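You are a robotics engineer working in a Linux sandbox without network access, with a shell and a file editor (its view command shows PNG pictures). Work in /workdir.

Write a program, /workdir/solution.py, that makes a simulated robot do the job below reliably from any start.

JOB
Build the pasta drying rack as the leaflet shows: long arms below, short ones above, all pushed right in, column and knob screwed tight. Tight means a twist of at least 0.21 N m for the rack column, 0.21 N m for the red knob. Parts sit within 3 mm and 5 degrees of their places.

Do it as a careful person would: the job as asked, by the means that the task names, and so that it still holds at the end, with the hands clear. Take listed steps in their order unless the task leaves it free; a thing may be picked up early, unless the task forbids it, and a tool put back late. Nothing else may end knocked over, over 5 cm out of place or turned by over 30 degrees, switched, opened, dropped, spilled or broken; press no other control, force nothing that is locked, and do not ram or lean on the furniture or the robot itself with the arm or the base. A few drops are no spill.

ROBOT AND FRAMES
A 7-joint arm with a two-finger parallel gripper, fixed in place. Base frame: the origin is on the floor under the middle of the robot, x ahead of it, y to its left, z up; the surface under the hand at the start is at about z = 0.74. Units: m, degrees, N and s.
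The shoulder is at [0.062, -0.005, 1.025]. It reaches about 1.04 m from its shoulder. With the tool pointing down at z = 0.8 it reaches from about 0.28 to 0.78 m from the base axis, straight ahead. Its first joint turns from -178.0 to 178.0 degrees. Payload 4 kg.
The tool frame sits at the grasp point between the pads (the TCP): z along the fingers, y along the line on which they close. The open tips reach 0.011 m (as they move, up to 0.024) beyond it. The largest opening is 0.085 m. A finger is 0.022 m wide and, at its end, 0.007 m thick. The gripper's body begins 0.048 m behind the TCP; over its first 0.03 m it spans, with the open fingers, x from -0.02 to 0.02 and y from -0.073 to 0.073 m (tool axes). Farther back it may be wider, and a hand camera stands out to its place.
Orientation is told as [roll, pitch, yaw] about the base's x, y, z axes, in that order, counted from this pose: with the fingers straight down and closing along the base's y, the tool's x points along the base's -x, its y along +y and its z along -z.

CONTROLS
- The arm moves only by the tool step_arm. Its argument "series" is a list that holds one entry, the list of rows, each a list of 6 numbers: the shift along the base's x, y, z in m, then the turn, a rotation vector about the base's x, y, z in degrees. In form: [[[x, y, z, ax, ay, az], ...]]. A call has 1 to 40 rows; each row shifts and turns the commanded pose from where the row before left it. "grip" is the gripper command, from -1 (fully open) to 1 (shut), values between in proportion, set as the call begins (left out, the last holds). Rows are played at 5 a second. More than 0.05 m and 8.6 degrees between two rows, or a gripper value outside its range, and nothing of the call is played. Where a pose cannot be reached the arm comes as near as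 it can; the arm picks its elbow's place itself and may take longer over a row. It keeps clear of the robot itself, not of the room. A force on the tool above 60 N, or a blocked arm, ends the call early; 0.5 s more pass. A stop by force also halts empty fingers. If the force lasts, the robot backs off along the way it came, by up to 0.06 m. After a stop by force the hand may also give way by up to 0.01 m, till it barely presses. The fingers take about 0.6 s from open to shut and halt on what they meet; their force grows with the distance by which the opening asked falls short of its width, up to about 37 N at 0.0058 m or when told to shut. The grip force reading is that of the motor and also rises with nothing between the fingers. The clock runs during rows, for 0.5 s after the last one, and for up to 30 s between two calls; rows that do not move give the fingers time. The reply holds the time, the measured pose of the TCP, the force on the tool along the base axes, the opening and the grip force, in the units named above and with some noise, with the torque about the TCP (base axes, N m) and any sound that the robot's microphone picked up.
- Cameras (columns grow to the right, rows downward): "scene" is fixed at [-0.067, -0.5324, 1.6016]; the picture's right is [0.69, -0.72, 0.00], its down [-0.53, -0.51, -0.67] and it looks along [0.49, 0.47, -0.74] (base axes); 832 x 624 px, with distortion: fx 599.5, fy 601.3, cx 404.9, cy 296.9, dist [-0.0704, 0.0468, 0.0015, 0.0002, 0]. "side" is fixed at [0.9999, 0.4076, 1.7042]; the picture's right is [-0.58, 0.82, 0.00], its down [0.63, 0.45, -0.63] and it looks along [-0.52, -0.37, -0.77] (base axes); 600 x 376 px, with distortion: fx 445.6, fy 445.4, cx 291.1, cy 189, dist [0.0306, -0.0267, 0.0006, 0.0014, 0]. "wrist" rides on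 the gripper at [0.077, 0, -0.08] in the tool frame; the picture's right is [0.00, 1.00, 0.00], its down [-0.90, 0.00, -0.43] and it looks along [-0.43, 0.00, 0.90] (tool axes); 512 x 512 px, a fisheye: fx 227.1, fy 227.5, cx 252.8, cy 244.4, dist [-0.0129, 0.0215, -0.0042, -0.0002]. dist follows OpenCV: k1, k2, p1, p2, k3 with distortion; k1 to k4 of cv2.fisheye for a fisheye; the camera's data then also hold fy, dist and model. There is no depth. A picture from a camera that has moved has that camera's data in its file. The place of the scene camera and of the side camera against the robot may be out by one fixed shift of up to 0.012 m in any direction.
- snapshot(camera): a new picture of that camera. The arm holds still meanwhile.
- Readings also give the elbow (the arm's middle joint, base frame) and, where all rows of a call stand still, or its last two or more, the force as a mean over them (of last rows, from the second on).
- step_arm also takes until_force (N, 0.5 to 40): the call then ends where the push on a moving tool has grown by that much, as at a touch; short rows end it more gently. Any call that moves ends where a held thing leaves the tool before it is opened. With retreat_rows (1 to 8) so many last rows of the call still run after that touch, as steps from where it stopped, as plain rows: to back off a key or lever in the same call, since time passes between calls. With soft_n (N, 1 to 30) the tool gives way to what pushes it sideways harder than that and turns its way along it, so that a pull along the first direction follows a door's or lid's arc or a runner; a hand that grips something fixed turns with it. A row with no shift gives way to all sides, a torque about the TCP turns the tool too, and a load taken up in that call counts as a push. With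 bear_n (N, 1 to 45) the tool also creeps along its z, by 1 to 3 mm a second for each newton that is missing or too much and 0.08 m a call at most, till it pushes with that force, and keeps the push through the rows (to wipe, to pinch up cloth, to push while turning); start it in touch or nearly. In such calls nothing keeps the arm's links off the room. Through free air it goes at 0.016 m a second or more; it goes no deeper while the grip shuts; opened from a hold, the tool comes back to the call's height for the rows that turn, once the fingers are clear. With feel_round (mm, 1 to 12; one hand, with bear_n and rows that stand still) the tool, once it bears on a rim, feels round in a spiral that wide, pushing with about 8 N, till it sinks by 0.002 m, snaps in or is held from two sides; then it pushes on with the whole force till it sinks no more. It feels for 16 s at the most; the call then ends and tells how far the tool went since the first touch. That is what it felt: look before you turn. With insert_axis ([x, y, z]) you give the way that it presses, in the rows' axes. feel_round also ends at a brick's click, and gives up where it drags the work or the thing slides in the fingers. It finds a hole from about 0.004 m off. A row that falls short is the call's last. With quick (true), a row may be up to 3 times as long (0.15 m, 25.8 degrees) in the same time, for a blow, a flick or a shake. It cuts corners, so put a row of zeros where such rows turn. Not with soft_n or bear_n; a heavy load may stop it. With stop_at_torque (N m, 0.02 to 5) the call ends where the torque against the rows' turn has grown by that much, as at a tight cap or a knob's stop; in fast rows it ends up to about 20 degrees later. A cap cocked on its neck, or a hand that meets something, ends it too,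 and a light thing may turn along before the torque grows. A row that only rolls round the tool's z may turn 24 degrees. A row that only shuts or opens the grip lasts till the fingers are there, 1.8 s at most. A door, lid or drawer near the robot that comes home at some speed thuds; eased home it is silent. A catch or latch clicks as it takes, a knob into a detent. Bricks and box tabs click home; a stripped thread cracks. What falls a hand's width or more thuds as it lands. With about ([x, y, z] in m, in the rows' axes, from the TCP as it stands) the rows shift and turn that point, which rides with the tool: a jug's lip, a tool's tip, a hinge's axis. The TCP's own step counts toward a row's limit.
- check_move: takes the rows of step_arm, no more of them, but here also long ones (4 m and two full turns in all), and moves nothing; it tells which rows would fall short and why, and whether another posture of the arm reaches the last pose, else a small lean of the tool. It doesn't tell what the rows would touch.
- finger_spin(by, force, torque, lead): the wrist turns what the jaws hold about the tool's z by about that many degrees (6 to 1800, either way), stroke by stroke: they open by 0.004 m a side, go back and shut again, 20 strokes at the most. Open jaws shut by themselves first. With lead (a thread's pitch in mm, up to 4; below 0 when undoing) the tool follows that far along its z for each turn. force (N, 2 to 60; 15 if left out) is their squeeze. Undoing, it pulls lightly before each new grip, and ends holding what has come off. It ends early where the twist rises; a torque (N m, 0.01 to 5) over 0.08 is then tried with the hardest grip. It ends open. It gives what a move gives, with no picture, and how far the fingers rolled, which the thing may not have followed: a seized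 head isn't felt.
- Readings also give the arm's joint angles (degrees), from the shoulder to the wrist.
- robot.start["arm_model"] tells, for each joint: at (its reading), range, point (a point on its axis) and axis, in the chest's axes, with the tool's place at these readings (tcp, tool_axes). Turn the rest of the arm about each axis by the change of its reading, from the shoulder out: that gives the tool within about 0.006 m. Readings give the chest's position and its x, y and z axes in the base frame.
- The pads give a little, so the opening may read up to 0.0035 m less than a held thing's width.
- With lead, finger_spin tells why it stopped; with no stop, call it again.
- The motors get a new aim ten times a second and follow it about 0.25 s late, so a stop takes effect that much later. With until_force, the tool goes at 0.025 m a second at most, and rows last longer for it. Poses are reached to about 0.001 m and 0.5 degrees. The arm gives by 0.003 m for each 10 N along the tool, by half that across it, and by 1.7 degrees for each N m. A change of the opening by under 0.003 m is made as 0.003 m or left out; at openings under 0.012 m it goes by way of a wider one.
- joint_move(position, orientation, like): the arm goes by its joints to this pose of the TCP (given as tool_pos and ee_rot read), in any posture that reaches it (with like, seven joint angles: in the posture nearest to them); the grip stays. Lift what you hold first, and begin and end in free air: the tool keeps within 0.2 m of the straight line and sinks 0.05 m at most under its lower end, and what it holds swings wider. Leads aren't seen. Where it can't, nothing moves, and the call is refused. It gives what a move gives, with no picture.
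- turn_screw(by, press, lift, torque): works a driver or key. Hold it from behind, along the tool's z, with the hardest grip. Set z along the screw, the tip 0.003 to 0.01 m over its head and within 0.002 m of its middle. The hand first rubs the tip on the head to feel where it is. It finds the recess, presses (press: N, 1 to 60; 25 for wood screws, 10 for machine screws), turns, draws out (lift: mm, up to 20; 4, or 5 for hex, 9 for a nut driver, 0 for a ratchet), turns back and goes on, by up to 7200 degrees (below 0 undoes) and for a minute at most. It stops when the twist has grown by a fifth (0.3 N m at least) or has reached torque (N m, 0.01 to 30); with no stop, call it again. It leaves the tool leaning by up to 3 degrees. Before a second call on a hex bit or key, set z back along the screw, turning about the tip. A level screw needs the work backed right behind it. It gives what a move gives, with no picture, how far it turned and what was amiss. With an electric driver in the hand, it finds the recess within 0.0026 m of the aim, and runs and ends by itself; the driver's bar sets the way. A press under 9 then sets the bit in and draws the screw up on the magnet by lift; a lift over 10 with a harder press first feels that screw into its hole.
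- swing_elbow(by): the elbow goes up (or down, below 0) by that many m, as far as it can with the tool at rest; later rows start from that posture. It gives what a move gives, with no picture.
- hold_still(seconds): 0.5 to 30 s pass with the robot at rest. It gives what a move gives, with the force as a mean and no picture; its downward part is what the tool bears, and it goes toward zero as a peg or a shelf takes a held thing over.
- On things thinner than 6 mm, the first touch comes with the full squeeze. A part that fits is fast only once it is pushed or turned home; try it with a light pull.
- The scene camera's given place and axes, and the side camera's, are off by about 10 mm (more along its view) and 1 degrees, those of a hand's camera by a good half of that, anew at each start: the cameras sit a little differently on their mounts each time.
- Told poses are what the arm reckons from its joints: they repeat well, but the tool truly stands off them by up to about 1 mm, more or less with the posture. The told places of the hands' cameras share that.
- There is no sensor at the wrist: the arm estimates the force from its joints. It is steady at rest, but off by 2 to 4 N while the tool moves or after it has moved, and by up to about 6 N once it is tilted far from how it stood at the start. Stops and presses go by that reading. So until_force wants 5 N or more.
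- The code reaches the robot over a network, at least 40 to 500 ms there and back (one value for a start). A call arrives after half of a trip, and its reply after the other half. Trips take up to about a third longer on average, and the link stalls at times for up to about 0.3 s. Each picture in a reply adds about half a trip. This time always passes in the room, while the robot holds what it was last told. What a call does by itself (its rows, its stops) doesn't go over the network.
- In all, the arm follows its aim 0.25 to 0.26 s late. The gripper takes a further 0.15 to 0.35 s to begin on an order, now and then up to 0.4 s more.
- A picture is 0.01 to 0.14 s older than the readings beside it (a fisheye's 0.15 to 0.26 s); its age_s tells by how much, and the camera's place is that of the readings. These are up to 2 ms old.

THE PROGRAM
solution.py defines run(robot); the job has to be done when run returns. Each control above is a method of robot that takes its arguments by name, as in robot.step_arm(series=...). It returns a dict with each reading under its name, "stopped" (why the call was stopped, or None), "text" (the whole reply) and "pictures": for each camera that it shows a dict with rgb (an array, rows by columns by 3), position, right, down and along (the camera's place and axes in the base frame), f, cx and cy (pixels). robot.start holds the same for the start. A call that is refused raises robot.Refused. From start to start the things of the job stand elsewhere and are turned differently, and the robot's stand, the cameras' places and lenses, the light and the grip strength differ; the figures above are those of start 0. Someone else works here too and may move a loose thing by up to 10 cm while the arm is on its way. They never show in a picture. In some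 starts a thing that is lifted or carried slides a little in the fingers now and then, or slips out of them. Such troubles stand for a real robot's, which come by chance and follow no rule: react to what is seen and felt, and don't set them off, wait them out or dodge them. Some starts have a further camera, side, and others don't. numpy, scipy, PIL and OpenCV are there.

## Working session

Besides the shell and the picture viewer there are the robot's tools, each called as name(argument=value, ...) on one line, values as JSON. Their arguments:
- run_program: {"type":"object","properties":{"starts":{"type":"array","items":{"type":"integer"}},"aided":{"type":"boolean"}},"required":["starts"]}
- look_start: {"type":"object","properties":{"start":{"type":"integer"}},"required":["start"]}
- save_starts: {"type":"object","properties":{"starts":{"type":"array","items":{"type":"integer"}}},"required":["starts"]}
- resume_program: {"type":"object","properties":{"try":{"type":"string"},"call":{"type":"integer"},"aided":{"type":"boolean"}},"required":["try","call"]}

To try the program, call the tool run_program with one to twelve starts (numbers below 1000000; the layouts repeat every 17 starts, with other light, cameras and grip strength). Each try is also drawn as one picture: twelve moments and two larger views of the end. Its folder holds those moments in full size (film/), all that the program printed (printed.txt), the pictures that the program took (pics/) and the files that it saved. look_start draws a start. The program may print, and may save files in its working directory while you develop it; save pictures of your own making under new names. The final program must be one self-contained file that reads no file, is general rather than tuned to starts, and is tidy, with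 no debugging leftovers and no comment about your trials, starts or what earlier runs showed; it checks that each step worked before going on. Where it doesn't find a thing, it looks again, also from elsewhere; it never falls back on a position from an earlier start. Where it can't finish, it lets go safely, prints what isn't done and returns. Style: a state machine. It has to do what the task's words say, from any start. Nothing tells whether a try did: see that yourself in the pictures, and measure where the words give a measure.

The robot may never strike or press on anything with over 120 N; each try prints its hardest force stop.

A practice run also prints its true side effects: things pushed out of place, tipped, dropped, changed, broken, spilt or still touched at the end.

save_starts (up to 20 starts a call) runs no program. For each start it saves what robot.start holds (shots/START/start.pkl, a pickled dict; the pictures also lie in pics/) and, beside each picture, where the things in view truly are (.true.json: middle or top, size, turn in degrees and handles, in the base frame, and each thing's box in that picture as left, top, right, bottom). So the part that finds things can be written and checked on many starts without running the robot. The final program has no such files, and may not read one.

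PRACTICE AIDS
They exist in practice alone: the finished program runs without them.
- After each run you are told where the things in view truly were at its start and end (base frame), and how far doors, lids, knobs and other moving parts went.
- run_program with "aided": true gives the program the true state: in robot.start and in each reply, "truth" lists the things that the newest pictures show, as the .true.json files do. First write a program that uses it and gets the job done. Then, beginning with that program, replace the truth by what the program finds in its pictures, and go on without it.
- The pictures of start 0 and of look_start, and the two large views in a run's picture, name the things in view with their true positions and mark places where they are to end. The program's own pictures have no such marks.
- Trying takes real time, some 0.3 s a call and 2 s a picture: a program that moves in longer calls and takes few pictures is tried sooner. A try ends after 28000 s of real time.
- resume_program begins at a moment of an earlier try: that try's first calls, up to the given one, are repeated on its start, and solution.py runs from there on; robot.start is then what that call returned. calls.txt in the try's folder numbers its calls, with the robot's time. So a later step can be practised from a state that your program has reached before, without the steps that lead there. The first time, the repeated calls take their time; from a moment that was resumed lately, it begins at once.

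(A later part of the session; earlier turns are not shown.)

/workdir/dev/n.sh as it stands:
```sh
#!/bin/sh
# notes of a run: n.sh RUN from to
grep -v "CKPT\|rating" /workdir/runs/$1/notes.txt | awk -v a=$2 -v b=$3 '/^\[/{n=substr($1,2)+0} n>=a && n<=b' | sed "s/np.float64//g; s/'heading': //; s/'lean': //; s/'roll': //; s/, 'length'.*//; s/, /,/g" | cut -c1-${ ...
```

View /tmp/a.png

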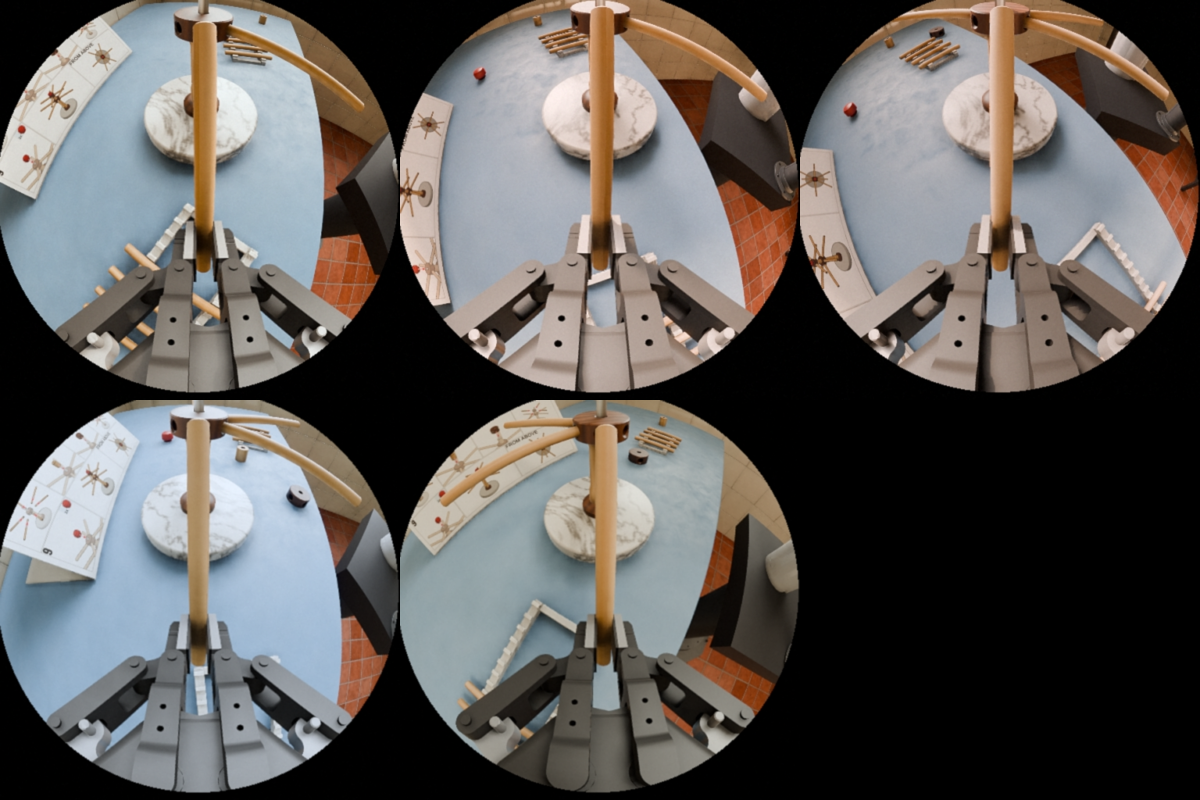

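```bash
cd /workdir; n=$(grep "INJECT drop of short" runs/036_start51/notes.txt | head -1 | sed 's/\[\([0-9]*\)\].*/\1/'); sh dev/n.sh 036_start51 $n 540 190 | grep -v " foot \[" | head -60; echo; n=$(grep "INJECT drop of short" runs/036_start52/notes.txt | head -1 | sed 's/\[\([0-9]*\)\].*/\1/'); sh dev/n.sh 036_start52 $n 580 190 | grep -v " foot \[" | head -60
```

```text
[418] INJECT drop of short arm at [0.4454,-0.3099,0.8171] [-1.0,6.4,157.8]
[420] TROUBLE the short arm slipped out of the fingers
[427]  study short arm [449.2,-321.3,758.0] [-0.886  0.464 -0.001] 0.84 1.15 err ([-0.6,-0.6,-0.0],0,-2.0)
[427] take short arm [449.2,-321.3,758.0] {180,20,22
[430]  seen [-0.0,0.4,-0.0] 0.84 1.0
[432]  gripped 0.0228 [-0.1,-2.8,3.9] [-1.07 -2.33  7.46]
[434] TROUBLE the fingers did not close on the short arm
[441]  study short arm [450.4,-317.7,757.8] [-0.893  0.451  0.006] 0.85 1.26 err ([-0.6,-0.0,0.2],0,-2.2)
[441] take short arm [450.4,-317.7,757.8] {180,8,-12
[444]  seen [-0.1,-0.2,-0.0] 0.83 1.15
[447]  gripped 0.0119 [-0.4,0.2,0.4] [ 0.39  1.54 -0.1 ]
[451]  far -0.5 0.93 0.8
[453]  in hand [-0.2,0.1,-0.1] [-0.2,0.2,0.1] 0.1 0.95 0.95 err ([0.3,-0.2,1.0],0,-1.2) ([0.4,-0.1,1.0],0,-1.0)
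[453]  hub [0.2,-0.5,0.0] [-2.   1.4] 0.68 az err 1.3 err ([-0.6,-0.0,0.9],2)
[456]  in 15.8 -5.8 True
[457]  swung -90.1 None
[458]  in 15.4 -3.6 True
[462]  arm out by 0.0 droop -0.4 turn -0.1 0.74 err ([0.6,-1.0,-1.0],-1,-4.0)
[470]  study short arm [526.0,-50.8,747.2] [0.983 0.183 0.007] 0.72 0.87 err ([-0.0,-0.2,-1.2],0,-1.6)
[470] take short arm [526.0,-50.8,747.2] {180,0,-10
[474]  seen [0.1,-0.3,-0.0] 0.77 0.98
[476]  gripped 0.0221 [3.1,-3.8,20.4] [1.3 1.3 1.8]
[479] TROUBLE the fingers did not close on the short arm
[489]  study short arm [526.0,-50.4,746.2] [ 0.982  0.186 -0.007] 0.74 0.97 err ([-0.1,-0.6,-0.2],0,0.2)
[489] take short arm [526.0,-50.4,746.2] {0,0,10
[492]  seen [-1.1,-0.4,-0.0] 0.68 0.93
[495]  gripped 0.0 [-0.1,0.2,0.2] [ 2.11  0.   -0.09]
[497] TROUBLE the fingers did not close on the short arm
[504]  study short arm [525.8,-50.2,745.6] [0.983 0.181 0.01 ] 0.75 0.95 err ([0.0,-0.8,0.4],0,-0.2)
[504] take short arm [525.8,-50.2,745.6] {180,0,-10
[508]  seen [0.6,-0.3,-0.0] 0.75 0.99
[510]  gripped 0.0221 [2.8,-3.8,19.2] [-1.1 -1.   2.8]
[512] TROUBLE the fingers did not close on the short arm
[522]  study short arm [525.7,-50.1,745.2] [0.983 0.182 0.01 ] 0.76 1.12 err ([0.1,-0.9,0.8],0,0.2)
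[522] take short arm [525.7,-50.1,745.2] {0,0,10
[525]  seen [-0.8,-0.5,0.0] 0.76 0.93
[528]  gripped 0.0 [0.3,0.0,0.3] [0.11 1.13 0.59]
[530] TROUBLE the fingers did not close on the short arm

[431] INJECT drop of short arm at [0.5929,0.1631,0.8383] [-2.6,24.4,-99.4]
[433] TROUBLE the short arm slipped out of the fingers
[437]  gone short arm [661.6,184.7,759.3] [0.6]
[441]  study short arm [549.2,213.5,758.1] [0.792 0.573 0.21 ] 0.91 1.1 err ([-0.7,-0.2,-1.1],-12,-26.2)
[441] take short arm [549.2,213.5,758.1] {0,0,10
[444]  seen [-0.0,-0.2,0.0] 0.93 1.17
[447]  gripped 0.0121 [-0.5,0.5,1.0] [0.76 0.06 3.79]
[451]  far -1.1 1.09 0.9
[453]  in hand [0.4,0.8,-0.4] [0.4,1.1,-0.2] 0.2 0.86 0.86 err ([0.4,0.1,-1.0],0,-3.0) ([0.0,1.1,-1.3],0,-3.2)
[453]  hub [-0.3,0.6,-0.0] [-1.5 -0.3] 0.66 az err -0.1 err ([-0.5,-0.8,-1.2],2)
[456]  in 10.9 -0.5 True
[457]  swung -88.0 None
[458]  in 16.2 -5.4 True
[463]  arm out by 0.9 droop -4.7 turn 0.3 0.94 err ([1.5,-0.1,-5.3],-4,-11.3)
[471]  study short arm [570.8,163.8,758.4] [-0.26  -0.966  0.003] 0.91 1.17 err ([0.9,-0.6,-0.4],0,-2.5)
[471] take short arm [570.8,163.8,758.4] {180,20,0
[474]  seen [-0.4,0.2,0.0] 0.89 1.05
[477]  gripped 0.0249 [1.1,0.4,3.4] [ 1.69 -0.47  7.02]
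[479] TROUBLE a move did not arrive: stopped in row 5: the held thing left the tool; the commanded pose is now the measured one
[486]  study short arm [685.8,162.2,756.4] [ 0.47  -0.862 -0.19 ] 0.85 0.87 err ([-0.2,-0.8,-0.4],-10,-1.5)
[486] take short arm [685.8,162.2,756.4] {180,0,0
[489]  seen [0.2,-0.0,-0.0] 0.92 0.87
[492]  gripped 0.0121 [0.2,-0.3,0.5] [0.27 0.67 1.61]
[496]  far 0.0 1.16 2.0
[498]  in hand [0.4,0.6,-2.0] [0.4,0.9,-0.1] 1.0 0.92 0.94 err ([0.4,-0.4,1.0],0,-1.3) ([0.0,0.3,-0.1],0,-1.5)
[498]  hub [-0.3,-0.8,0.1] [-1.3  1. ] 0.62 az err 2.0 err ([-0.2,-0.0,-1.3],2)
[501]  in 16.1 -6.8 True
[502]  swung -89.8 None
[503]  in 15.9 -5.4 True
[508]  arm out by 0.6 droop -2.8 turn 0.5 0.84 err ([0.2,0.3,-2.3],-1,-5.3)
[516]  study short arm [546.2,161.3,758.4] [0.245 0.969 0.005] 0.91 1.05 err ([-0.3,0.1,-0.4],0,-2.7)
[516] take short arm [546.2,161.3,758.4] {180,8,-22
[520]  seen [-0.8,-0.3,0.0] 0.92 1.08
[522]  gripped 0.0224 [2.6,-0.5,6.9] [ 2.38 -3.04 11.48]
[524] TROUBLE the fingers did not close on the short arm
[532]  study short arm [544.5,161.5,758.5] [-0.249 -0.969 -0.003] 0.91 1.04 err ([0.6,-0.4,-0.5],0,-2.4)
[532] take short arm [544.5,161.5,758.5] {0,8,12
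[536]  seen [-0.5,-0.0,0.0] 0.83 1.12
[539]  gripped 0.018 [0.8,0.6,2.8] [ 0.77 -0.41  4.98]
[541] TROUBLE the fingers did not close on the short arm
[549]  study short arm [549.8,160.4,758.5] [0.251 0.968 0.002] 0.91 1.01 err ([-0.6,0.6,-0.5],0,-2.6)
[549] take short arm [549.8,160.4,758.5] {0,20,0
[553]  seen [-0.1,-0.7,0.0] 0.86 1.02
[555]  gripped 0.0249 [0.1,0.9,5.1] [-2.05 -0.79 13.17]
[557] TROUBLE the fingers did not close on the short arm
[564]  study short arm [544.9,150.7,758.3] [0.272 0.938 0.213] 0.9 1.32 err ([-1.0,0.6,-0.3],-13,-27.6)
[564] take short arm [544.9,150.7,758.3] {0,0,0
[567]  seen [0.2,-0.2,0.0] 0.93 1.14
[570]  gripped 0.0121 [0.5,-0.5,0.3] [ 0.49 -0.23  0.6 ]
[574]  far 0.0 1.02 0.0
[576]  in hand [-0.1,0.7,-0.9] [-0.1,0.9,-0.7] 0.1 0.85 0.87 err ([-0.5,0.1,0.2],0,-2.7) ([-0.4,0.9,-0.6],0,-3.4)
[576]  hub [-0.1,-0.5,-0.0] [-0.4 -0.1] 0.63 az err 0.5 err ([-0.1,0.5,-1.2],0)
[579]  in 16.2 -2.1 True
[580]  swung -0.5 None
```

```bash
cd /workdir; sh dev/n.sh 036_start55 130 545 170 | grep -v " foot \[\| far \| hub \[\|swung\|in hand\|  in 1[5-7]" | head -120
```

```text
[132]  seen [-0.2,0.5,-0.0] 0.83 1.08
[136]  gripped 0.012 [-0.9,-0.1,-0.1] [-0.47 -0.34  0.3 ]
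[149]  in 14.8 0.6 True
[153]  arm out by 1.7 droop -6.9 turn 0.0 0.95 err ([2.3,-0.8,-4.4],-3,-10.4)
[153] take long arm [175.4,506.9,758.4] {0,20,-12
[156]  seen [0.3,0.9,-0.0] 0.87 0.97
[159]  gripped 0.012 [0.0,-0.2,0.4] [ 0.25 -1.71  0.23]
[175]  arm out by -0.2 droop -6.1 turn 0.4 0.95 err ([0.3,-0.3,-4.4],-3,-10.4)
[175] take long arm [147.5,534.1,758.4] {0,20,-12
[178]  seen [1.2,-0.1,0.0] 0.82 0.97
[181]  gripped 0.012 [-0.2,-0.2,0.0] [ 0.61 -1.35  2.04]
[198]  arm out by 0.1 droop -4.4 turn -0.0 0.96 err ([0.5,-0.1,-2.4],-2,-6.4)
[198] take long arm [118.3,561.5,758.4] {0,20,0
[201]  seen [2.7,-1.3,-0.0] 0.89 0.84
[204]  gripped 0.012 [-0.3,0.1,-0.0] [-0.76 -1.7  -0.39]
[220]  arm out by -0.1 droop -3.0 turn 0.1 0.93 err ([0.3,0.2,-1.4],-1,-3.4)
[220] take long arm [93.2,585.8,758.4] {0,20,0
[223]  seen [0.2,0.9,-0.0] 0.93 1.03
[226]  gripped 0.012 [-0.2,0.2,-0.0] [ 1.4  -1.4   0.66]
[243]  arm out by -0.1 droop -4.4 turn 0.1 0.95 err ([0.3,-0.4,-2.4],-2,-5.4)
[243] take long arm [64.2,613.3,758.4] {0,20,0
[246]  seen [2.3,-0.3,-0.0] 0.9 1.03
[249]  gripped 0.012 [-0.3,0.5,0.9] [0.43 0.01 0.28]
[251] INJECT drop of long arm at [0.1327,0.6117,0.8418] [0.9,25.5,175.0]
[253] TROUBLE the long arm slipped out of the fingers
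[261]  study long arm [152.5,529.3,746.3] [ 0.956 -0.292  0.   ] 0.7 0.93 err ([-0.4,-0.4,-0.3],0,-2.4)
[261] take long arm [152.5,529.3,746.3] {0,0,0
[264]  seen [-0.7,0.2,-0.0] 0.79 0.99
[266]  gripped 0.022 [0.1,0.9,9.9] [ 1.1 -1.8  2.8]
[268] TROUBLE the fingers did not close on the long arm
[276]  study long arm [152.8,529.1,746.4] [ 0.956 -0.293  0.   ] 0.67 0.93 err ([-1.7,-0.6,-0.4],0,-2.5)
[276] take long arm [152.8,529.1,746.4] {0,0,0
[279]  seen [-1.3,0.1,-0.0] 0.81 1.23
[282]  gripped 0.012 [0.5,-0.1,-0.3] [ 0.43 -0.69  1.17]
[294]  in 18.8 -6.2 False
[299]  arm out by -0.5 droop -5.1 turn 0.2 0.94 err ([-0.1,0.6,-2.4],-2,-7.4)
[299] take spacer sleeve [703.7,93.6,758.4] {280,40,0.0
[303]  seen [-0.7,0.3,0.0] 0.92 0.18
[306]  gripped 0.0267 [-0.5,0.8,0.8] [ 2.46 -0.35  0.53]
[315]  lowered [0.5,-0.4,175.8] [ 0.88 -1.35  8.97]
[318]  seated [0.7,-0.4,0.6] [-0.007  0.     1.   ] 0.82 err ([-0.6,-0.6,-1.0],0)
[321]  seen [0.0,0.7,0.0] 0.95 0.19
[324]  gripped 0.048 [-0.6,-0.1,0.6] [ 0.91 -1.74  0.53]
[327] INJECT drop of small hub at [0.4602,0.2321,1.0607] [-0.2,30.2,-69.0]
[329] TROUBLE the small hub slipped out of the fingers
[342]  seen [0.4,0.9,0.0] 0.96 0.2
[345]  gripped 0.0475 [0.0,0.1,-0.4] [ 0.47 -0.61  1.41]
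[354]  lowered [-0.6,0.1,209.1] [-0.05 -2.96  5.45]
[357]  seated [0.1,0.7,-0.9] [0.001 0.    1.   ] 0.53 err ([-0.8,-1.3,0.6],0)
[357] take short arm [578.1,104.3,758.4] {0,20,22
[360]  seen [-0.4,-1.1,-0.0] 0.87 1.02
[363]  gripped 0.012 [-0.4,0.3,0.3] [-0.52 -2.4   1.69]
[380]  arm out by -0.1 droop -4.7 turn 0.7 0.88 err ([1.2,-1.6,-4.4],-4,-10.4)
[380] take short arm [592.2,67.1,758.4] {0,20,12
[383]  seen [0.0,1.1,-0.0] 0.83 1.05
[387]  gripped 0.012 [-0.6,0.2,0.2] [-1.01 -1.06 -0.11]
[390] INJECT drop of short arm at [0.5113,0.2039,0.8911] [-8.1,36.4,-68.0]
[392] TROUBLE the short arm slipped out of the fingers
[400]  study short arm [474.1,222.4,746.3] [-0.576  0.818 -0.004] 0.72 1.05 err ([0.3,1.2,-0.3],0,-2.1)
[400] take short arm [474.1,222.4,746.3] {0,0,0
[403]  seen [0.2,0.5,-0.0] 0.91 0.93
[406]  gripped 0.012 [-0.2,0.3,-0.0] [ 1.03 -2.21  1.55]
[419]  in 18.4 -6.2 False
[424]  arm out by 0.7 droop -4.6 turn 0.5 0.84 err ([2.1,-1.2,-4.4],-4,-10.4)
[424] take short arm [607.1,33.6,758.4] {0,20,12
[427]  seen [-0.2,-0.3,-0.0] 0.81 1.06
[430]  gripped 0.012 [0.0,-0.1,-0.7] [-0.43 -1.33  1.93]
[432] INJECT drop of short arm at [0.5909,0.0725,0.8251] [-13.8,21.2,-144.1]
[434] TROUBLE the short arm slipped out of the fingers
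[441]  study short arm [365.8,237.6,742.6] [-0.618 -0.785  0.049] 0.77 1.0 err ([0.5,0.6,3.4],0,-0.4)
[441] take short arm [365.8,237.6,742.6] {180,20,10
[442]    route 278 5.4
[444]  seen [1.7,1.1,0.0] 0.79 0.99
[447]  gripped 0.0215 [2.3,-1.3,6.0] [0.5 0.  3.8]
[449] TROUBLE the fingers did not close on the short arm
[449] take short arm [621.4,-1.6,758.4] {0,20,12
[450]    route 278 3.4
[452]  seen [-0.2,-0.6,-0.0] 0.65 0.92
[456]  gripped 0.012 [0.4,-0.3,2.7] [-0.78 -3.12  6.56]
[466]  in 9.2 -0.2 True
[468]  in 11.0 0.2 True
[472]  arm out by 4.5 droop -2.2 turn 0.6 0.91 err ([5.6,1.1,-2.4],-2,-5.4)
[475]  arm out by 4.4 droop -3.4 turn -0.0 0.95 err ([5.6,1.1,-2.4],-2,-5.4)
[478]  regrip 0.94 err ([0.2,-0.3,0.2],-2,-0.2)
[483]  in 13.9 -0.2 True
[485]  in 14.5 -0.1 True
[489]  arm out by 0.4 droop -1.0 turn 0.1 0.88 err ([1.2,0.2,-1.4],-1,-3.4)
[497]  study short arm [366.0,237.7,743.7] [ 0.62   0.784 -0.03 ] 0.78 0.82 err ([-0.6,-0.4,2.3],0,3.0)
[497] take short arm [366.0,237.7,743.7] {180,10,-10
[498]    route 278 3.2
[502]  seen [-0.4,0.1,-0.0] 0.8 1.0
[504]  gripped 0.0225 [0.8,-1.0,10.4] [ 2.2 -3.2  3.5]
[506] TROUBLE the fingers did not close on the short arm
[507]    route 278 1.7
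[513]  study short arm [621.7,345.1,757.9] [-0.997  0.08  -0.018] 0.0 -0.01 err ([254.8,122.8,-11.9],0,-11.8)
[519]  study short arm [358.2,244.0,743.6] [0.923 0.386 0.015] 0.65 0.92 err ([-0.5,-0.8,2.4],0,0.5)
[519] take short arm [358.2,244.0,743.6] {0,10,10
[520]    route 278 11.2
[520] TROUBLE there is no clear way for the hand
[520] take short arm [358.2,244.0,743.6] {0,10,10
[521]    route 278 11.2
[521] TROUBLE there is no clear way for the hand
[521] take short arm [358.2,244.0,743.6] {0,10,10
[522]    route 278 11.2
[522] TROUBLE there is no clear way for the hand
[522] take short arm [358.2,244.0,743.6] {180,10,0
[523]    route 278 2.8
[526]  seen [0.2,-0.2,0.0] 0.71 0.92
[529]  gripped 0.0 [-0.3,0.1,-0.2] [ 1.75 -1.43  0.68]
[531] TROUBLE the fingers did not close on the short arm
[538]  study short arm [358.4,243.6,744.2] [0.922 0.388 0.012] 0.63 0.94 err ([-0.6,-0.4,1.8],0,0.1)
```

```bash
cd /workdir; ls; wc -l src/*; cat src/10_base.py src/20_hand.py
```

```text
__pycache__
dev
pics
runs
shots
solution.py
src
start0
  160 src/10_base.py
  201 src/20_hand.py
  270 src/30_view.py
  288 src/40_find.py
   85 src/50_grip.py
  204 src/60_job.py
  529 src/70_states.py
 1737 total
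import re
from collections import Counter
from contextlib import suppress
from itertools import islice, product

import cv2
import numpy as np
from scipy.ndimage import map_coordinates
from scipy.spatial.transform import Rotation

UP = np.array([0.0, 0.0, 1.0])
TOOL_DOWN = np.diag([-1.0, 1.0, -1.0])
CAMERA_AT = np.array([0.0773, 0.0, -0.0799])
CAMERA_AXES = np.array([[0.0, 1.0, 0.0], [-0.9028, 0.0, -0.43], [-0.43, 0.0, 0.9028]]).T
FULL_OPENING = 0.085
TABLE = 0.74
LOW, TALL = 0.04, 0.29
LEAFLET_LEAN = 0.4


class Trouble(Exception):
    """A step did not work; the state machine decides how to go on."""


class Dropped(Trouble):
    """The held part has left the fingers."""


class Slid(Trouble):
    """The held part has moved so far between the pads that it needs a new grip."""


class Hopeless(Trouble):
    """Trying again would not help."""


# ---------------------------------------------------------------- geometry

def norm(v):
    return float(np.linalg.norm(v))


def unit(v):
    return v / np.maximum(np.linalg.norm(v, axis=-1, keepdims=True), 1e-12)


def flat(v):
    return np.asarray(v, float) * [1.0, 1.0, 0.0]


def at_height(p, z):
    return np.array([p[0], p[1], z])


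def wrap(angle, period=360.0):
    return (angle + period / 2) % period - period / 2


def toward(heading):
    return np.array([np.cos(np.radians(heading)), np.sin(np.radians(heading)), 0.0])


def heading_of(v):
    return float(np.degrees(np.arctan2(v[1], v[0])))


def turn(vector):
    """Rotation matrix of a rotation vector in degrees."""
    return Rotation.from_rotvec(vector, degrees=True).as_matrix()


def turn_of(matrix):
    return Rotation.from_matrix(matrix).as_rotvec(degrees=True)


def turn_onto(a, b):
    """The shortest rotation that takes the unit vector a to b."""
    return turn(unit(np.cross(a, b)) * angle_between(a, b))


def angle_between(a, b):
    return float(np.degrees(np.arctan2(norm(np.cross(a, b)), np.dot(a, b))))


def frame_about(axis):
    x = unit(np.cross([0.0, 1.0, 0.0] if abs(axis[2]) > 0.7 else UP, axis))
    return np.column_stack([x, np.cross(axis, x), axis])


def tool_frame(heading, lean=0.0, roll=0.0):
    """Tool axes with the camera's side toward heading, the fingers leaning that way and rolled about it."""
    return turn(UP * heading) @ turn([roll, 0, 0]) @ turn([0, -lean, 0]) @ np.diag([1.0, -1.0, -1.0])


def tool_heading(rot):
    return heading_of(rot[:, 1]) + 90.0


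def tip_reach(opening):
    """How far the finger tips stand beyond the TCP at this opening."""
    return 0.0243 - 0.05715 * (1 - np.sqrt(1 - (opening / 0.1143 - 0.092) ** 2))


def low_corner(rot, opening):
    """From the TCP to the lowest edge of the pads."""
    return rot @ [-0.011 * np.sign(rot[2, 0]), 0.0, tip_reach(opening)]


# ---------------------------------------------------------------- the arm

class Kinematics:
    """The arm's own model, for choosing poses that it reaches with room to spare."""

    def __init__(self, start):
        model, chest = start["arm_model"], np.array(start["chest position"])
        self.zero = np.array(model["at"])
        self.limits = np.array(model["range"])
        self.points = np.array(model["point"]) + chest
        self.axes = unit(np.array(model["axis"]))
        self.tcp = np.array(model["tcp"]) + chest
        self.tool = np.array(model["tool_axes"]).T
        self.base = flat(self.points[0])

    def bearing(self, p):
        return heading_of(p - self.base)

    def forward(self, q):
        """The pose of the tool and the places of the joints."""
        rot, shift, points = np.eye(3), np.zeros(3), []
        for joint, point in zip(turn(self.axes * (q - self.zero)[:, None]), self.points):
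            points.append(rot @ point + shift)
            shift = shift + rot @ (point - joint @ point)
            rot = rot @ joint
        return rot @ self.tcp + shift, rot @ self.tool, np.array(points)

    def posture(self, p, rot):
        """The joint angles for a pose, with the elbow up and the wrist bent down."""
        shoulder, elbow, wrist = self.points[[1, 3, 5]]
        upper, fore = norm(elbow - shoulder), norm(wrist - elbow)
        reach = p - rot[:, 2] * norm(self.tcp - wrist) - at_height(self.base, shoulder[2])
        bend = np.arccos(np.clip((reach @ reach - upper ** 2 - fore ** 2) / (2 * upper * fore), -1, 1))
        lift = np.arctan2(norm(flat(reach)), reach[2]) - np.arctan2(fore * np.sin(bend), upper + fore * np.cos(bend))
        arm = [heading_of(reach), np.degrees(lift), 0.0, np.degrees(bend)]
        left = self.forward(np.array(arm + [0.0, 0.0, 0.0]))[1].T @ rot
        hand = [np.arctan2(left[1, 2], -left[0, 2]), np.arccos(np.clip(left[2, 2], -1, 1)),
                np.arctan2(left[2, 1], left[2, 0])]
        return np.r_[arm, np.degrees(hand)]

    def leeway(self, q):
        """The degrees that a posture keeps from the joints' ends and from a straight elbow or wrist."""
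        ends = min(np.min(q - self.limits[:, 0]), np.min(self.limits[:, 1] - q))
        return min(ends, q[3] - 12, q[5] - 4, 125 - abs(q[4]))

    @staticmethod
    def eased(q, end):
        """A posture near q whose joints are in their easy range, or no farther out of it than those of end."""
        low, high = np.array([[-160, -110, -9, 32, -105, 22, -150], [160, 110, 9, 126, 105, 97, 150]])
        easy = np.clip(q, np.minimum(low, end), np.maximum(high, end))
        easy[1] -= 0.43 * (easy[3] - q[3])
        return easy


class Hand:
    """Moves the tool and keeps track of the pose that it was last told."""

    STILL = [np.zeros(6)]

    def __init__(self, robot):
        self.robot = robot
        self.arm = Kinematics(robot.start)
        self.room = Room(self.arm.base)
        self.mount = np.zeros(6)
        self.load = self.lost = None
        self.span, self.wary, self.shunned = 0.0, False, []
        self.note(robot.start)

    @property
    def held(self):
        """The held part in the base frame."""
        return self.load.moved(self.p, self.rot)

    def hold(self, part):
        """Notes that the fingers have shut on a part, which sets its axis midway between the pads.

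        An arm then counts as pointing to the camera's side, any other reversible part as pointing to the wrist.
        """
        load = part.moved(-self.rot.T @ self.p, self.rot.T)
        load = Part(part.shape, load.base * [1, 0, 1], load.axis * [1, 0, 1])
        backward = load.axis[0] < 0 if part.shape in HUB_OF else load.axis[2] > 0
        self.load, self.span = load.reversed() if part.shape.reversible and backward else load, self.opening

    def placing(self, point, place, axis, seed):
        """The pose near the axes seed that gives the held part this axis, with its point (tool axes) at a place."""
        rot = turn_onto(seed @ self.load.axis, axis) @ seed
        return place - rot @ point, rot

    def note(self, reply, keep_aim=False):
        self.reply = reply
        self.p = np.array(reply["tool_pos"])
        self.rot = Rotation.from_euler("xyz", reply["ee_rot"], degrees=True).as_matrix() @ TOOL_DOWN
        self.force = np.array(reply.get("mean force", reply["wrist_force"]))  # DEV
        self.opening = reply["opening"]
        self.joints = np.array(reply["joint angles"])
        if not keep_aim:
            self.aim_p, self.aim_rot = self.p, self.rot
        if self.load and (self.opening < 0.005 or "left the tool" in (reply["stopped"] or "")):
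            self.lost, self.load = self.held, None
            raise Dropped("the %s slipped out of the fingers" % self.lost.shape.name)

    def play(self, rows, **options):
        """Plays the rows; True if they all ran."""
        for first in range(0, len(rows), 40):
            part = np.array(rows[first:first + 40], float)
            reply = self.robot.step_arm(series=[part.tolist()], **options)
            for row in part:
                self.aim_p, self.aim_rot = self.aim_p + row[:3], turn(row[3:]) @ self.aim_rot
            cut = bool(reply["stopped"]) or "out of reach" in reply["text"]
            self.note(reply, keep_aim=not (cut or "bear_n" in options))
            if cut:
                return False
        return True

    def follow(self, poses, step=0.04, **options):
        """Goes in straight lines through the poses and settles there; True if nothing stopped it."""
        rows, (p0, rot0) = [], (self.aim_p, self.aim_rot)
        for p, rot in poses:
            shift, spin = p - p0, turn_of(rot @ rot0.T)
            count = max(1, int(np.ceil(max(norm(shift) / step, norm(spin) / 8.4))))
            rows, p0, rot0 = rows + [np.r_[shift, spin] / count] * count, p, rot
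        return self.play(rows + self.STILL * 2, **options)

    def shift(self, by, step=0.02, **options):
        return self.follow([(self.aim_p + by, self.aim_rot)], step, **options)

    def failure(self, p, rot, why, near=0.06):
        """The trouble to raise for a pose that has not worked; poses near it count as hard from now on."""
        self.shunned.append((p, rot, near))
        return Trouble(why)

    def go(self, p, rot, within=0.003, point=np.zeros(3)):
        """A straight move through free air that brings a point of the tool to its place."""
        goal = p + rot @ point
        for _ in range(4):
            if not self.follow([(p, rot)], 0.025):
                raise self.failure(p, rot, "a move did not arrive: %s" % (self.reply["stopped"] or "out of reach"))
            miss = goal - self.p - self.rot @ point
            if norm(miss) < within:
                return
            p = p + 0.7 * miss

    def gaps(self, postures, low):
        """For each posture, the room round balls that cover the forearm, the gripper and what it holds."""
        half = self.opening / 2 + 0.005
        balls = [(0, 0.05, -0.05, 0.025), (0, -0.05, -0.05, 0.025), (0, 0, -0.09, 0.042), (0.078, 0, -0.09, 0.022),
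                 (0, 0, -0.17, 0.07), (0, 0, -0.26, 0.055), (0, half, 0.005, 0.015), (0, -half, 0.005, 0.015)]
        if self.load:
            radius, extent = self.load.shape.radius, self.load.shape.extent
            balls += [(*self.load.at(s), radius) for s in np.linspace(radius, max(extent - radius, radius), 8)]
        balls, middles = np.array(balls), []
        for p, rot, joints in map(self.arm.forward, postures):
            forearm = joints[5] + np.outer([0.0, 0.3, 0.6, 1.0], joints[3] - joints[5])
            middles.append(np.vstack([forearm, balls[:, :3] @ rot.T + p]))
        return self.room.clearance(np.array(middles), low) - np.r_[[0.055] * 4, balls[:, 3]]

    def ease(self, poses):
        """How well the arm takes these poses, in degrees of leeway; a lack of room and failures count against it."""
        postures = [self.arm.posture(*pose) for pose in poses]
        leeway = min(self.arm.leeway(q) for q in postures)
        if leeway < -8:
            return leeway - 1000
        gaps = self.gaps(postures, low=False)[:, :10]
        lack = (np.maximum(0.025 - gaps, 0) + 8 * np.maximum(-gaps, 0)).sum(1).max()
        failures = sum(any(norm(p - place) < near and norm(turn_of(rot @ axes.T)) < 33 for p, rot in poses)
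                       for place, axes, near in self.shunned)
        return (min(4 * leeway, leeway, 20 + 0.1 * leeway) - 500 * lack - 30 * failures
                - 0.02 * abs(postures[0][6] - self.joints[6]))

    def lead_out(self, q, back, out, aside, height):
        """Postures that lead from one: back along the tool, out from the rack, and up to a height over the table."""
        p, rot = self.arm.forward(q)[:2]
        places = [p - rot[:, 2] * back]
        away = flat(places[0] - self.room.rack[0].base) if self.room.rack else UP
        away = unit(away - 0.02 * flat(rot[:, 2])) * (norm(away) < 0.35)
        places.append(places[0] + away * out + np.cross(UP, away) * aside)
        places.append(at_height(places[1], max(places[1][2], self.room.table + height)))
        return [self.arm.eased(q + wrap(self.arm.posture(place, rot) - q), q) for place in places]

    def lack(self, corners):
        """The postures along a chain of them, and how much room they lack at the worst place."""
        route = corners[:1] + [a + (b - a) * t for a, b in zip(corners, corners[1:])
                               for t in np.linspace(0, 1, 2 + int(np.abs(b - a).max() / 2.5))[1:]]
        gaps = self.gaps(route, low=True)
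        gone = np.r_[0, np.cumsum(np.abs(np.diff(route, axis=0)).max(1))][:, None]
        near_ends = np.minimum(gaps[0] + 0.001 * gone, gaps[-1] + 0.001 * (gone[-1] - gone)) - 0.004
        wanted = np.minimum(np.minimum(gaps[0], gaps[-1]).clip(0.01, 0.028), near_ends)
        return max(np.max(wanted - gaps), 0.0), route

    def route(self, p, rot):
        """Postures that lead to a pose: straight there if that is clear, or else round the rack or over the top."""
        first, last = self.arm.posture(self.aim_p, self.aim_rot), self.arm.posture(p, rot)
        first, routes = self.joints + wrap(first - self.joints), []
        heights = (0.0, 0.08, 0.12, 0.18, 0.25, 0.32, 0.38, 0.44)[6 * self.wary:]
        exits = ((0.0, 0.0, 0.0), (0.0, 0.06, 0.0), (0.06, 0.0, 0.0), (0.0, 0.12, 0.0))
        others = np.random.default_rng(0).uniform([-0.03, -0.02, -0.07], [0.13, 0.15, 0.07], (150, 2, 3))
        others = [(0.38, *pair) for pair in np.maximum(others, [0.0, 0.0, -1.0])]
        for height, leave, enter in [*product(heights, exits, exits), *others]:
            routes.append(self.lack([first, *self.lead_out(first, *leave, height),
                                     *self.lead_out(last, *enter, height)[::-1], last]))
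            if routes[-1][0] == 0:
                break
        lack, route = min(routes, key=lambda entry: entry[0])
        say("   route", len(routes), mm(lack)) if lack > 0 else None  # DEV
        if lack > (0.02 if self.load else 0.008):
            raise self.failure(p, rot, "there is no clear way for the hand")
        return route

    def paced(self, route):
        """The postures of a route that lie one row apart; a held part is carried more gently."""
        poses, (shift, spin) = [self.arm.forward(q)[:2] for q in route], (0.026, 6.5) if self.load else (0.044, 7.8)
        rows = np.cumsum([0] + [max(norm(b[0] - a[0]) / shift, norm(turn_of(b[1] @ a[1].T)) / spin, 1e-6)
                                for a, b in zip(poses, poses[1:])])
        marks = np.linspace(0, rows[-1], 2 + int(rows[-1]))[1:]
        return np.column_stack([np.interp(marks, rows, joint) for joint in np.transpose(route)])

    def travel(self, p, rot):
        """Goes through free air to a pose, clear of the room and with the elbow up."""
        for attempt in range(4):
            route = self.paced(self.route(p, rot))
            if attempt == 2:
                self.change_posture(route[min(4, len(route) - 1)])
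                continue
            arrived = self.follow([self.arm.forward(q)[:2] for q in route[:-1]] + [(p, rot)], step=0.049)
            self.wary = bool(self.reply["stopped"])
            if self.wary:
                raise self.failure(p, rot, "a move was stopped: %s" % self.reply["stopped"])
            if not arrived or abs(self.joints[2]) > min(20, max(self.arm.leeway(route[-1]), 8)):
                self.note(self.robot.swing_elbow(by=0.3))
            if arrived:
                break
            say("   fell short", attempt, self.joints)  # DEV
        else:
            raise self.failure(p, rot, "the arm finds no way to the pose")
        if norm(self.p - p) > 0.003 or norm(turn_of(self.rot @ rot.T)) > 1.5:
            self.go(p, rot)

    def change_posture(self, q):
        p, rot = self.arm.forward(q)[:2]
        angles = Rotation.from_matrix(rot @ TOOL_DOWN).as_euler("xyz", degrees=True)
        self.note(self.robot.joint_move(position=p.tolist(), orientation=angles.tolist(), like=q.tolist()))

    def open_to(self, width):
        self.play(self.STILL, grip=float(np.clip(1 - 2 * width / FULL_OPENING, -1, 1)))

    def release(self, wider):
        """Lets go of the held part, unless it has just slipped out, and gives it as it was left."""
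        part, self.load = self.held if self.load else self.lost, None
        self.open_to(self.span + wider)
        return part

    def look(self):
        return View(self.robot.snapshot(camera="wrist")["pictures"]["wrist"], self)
```

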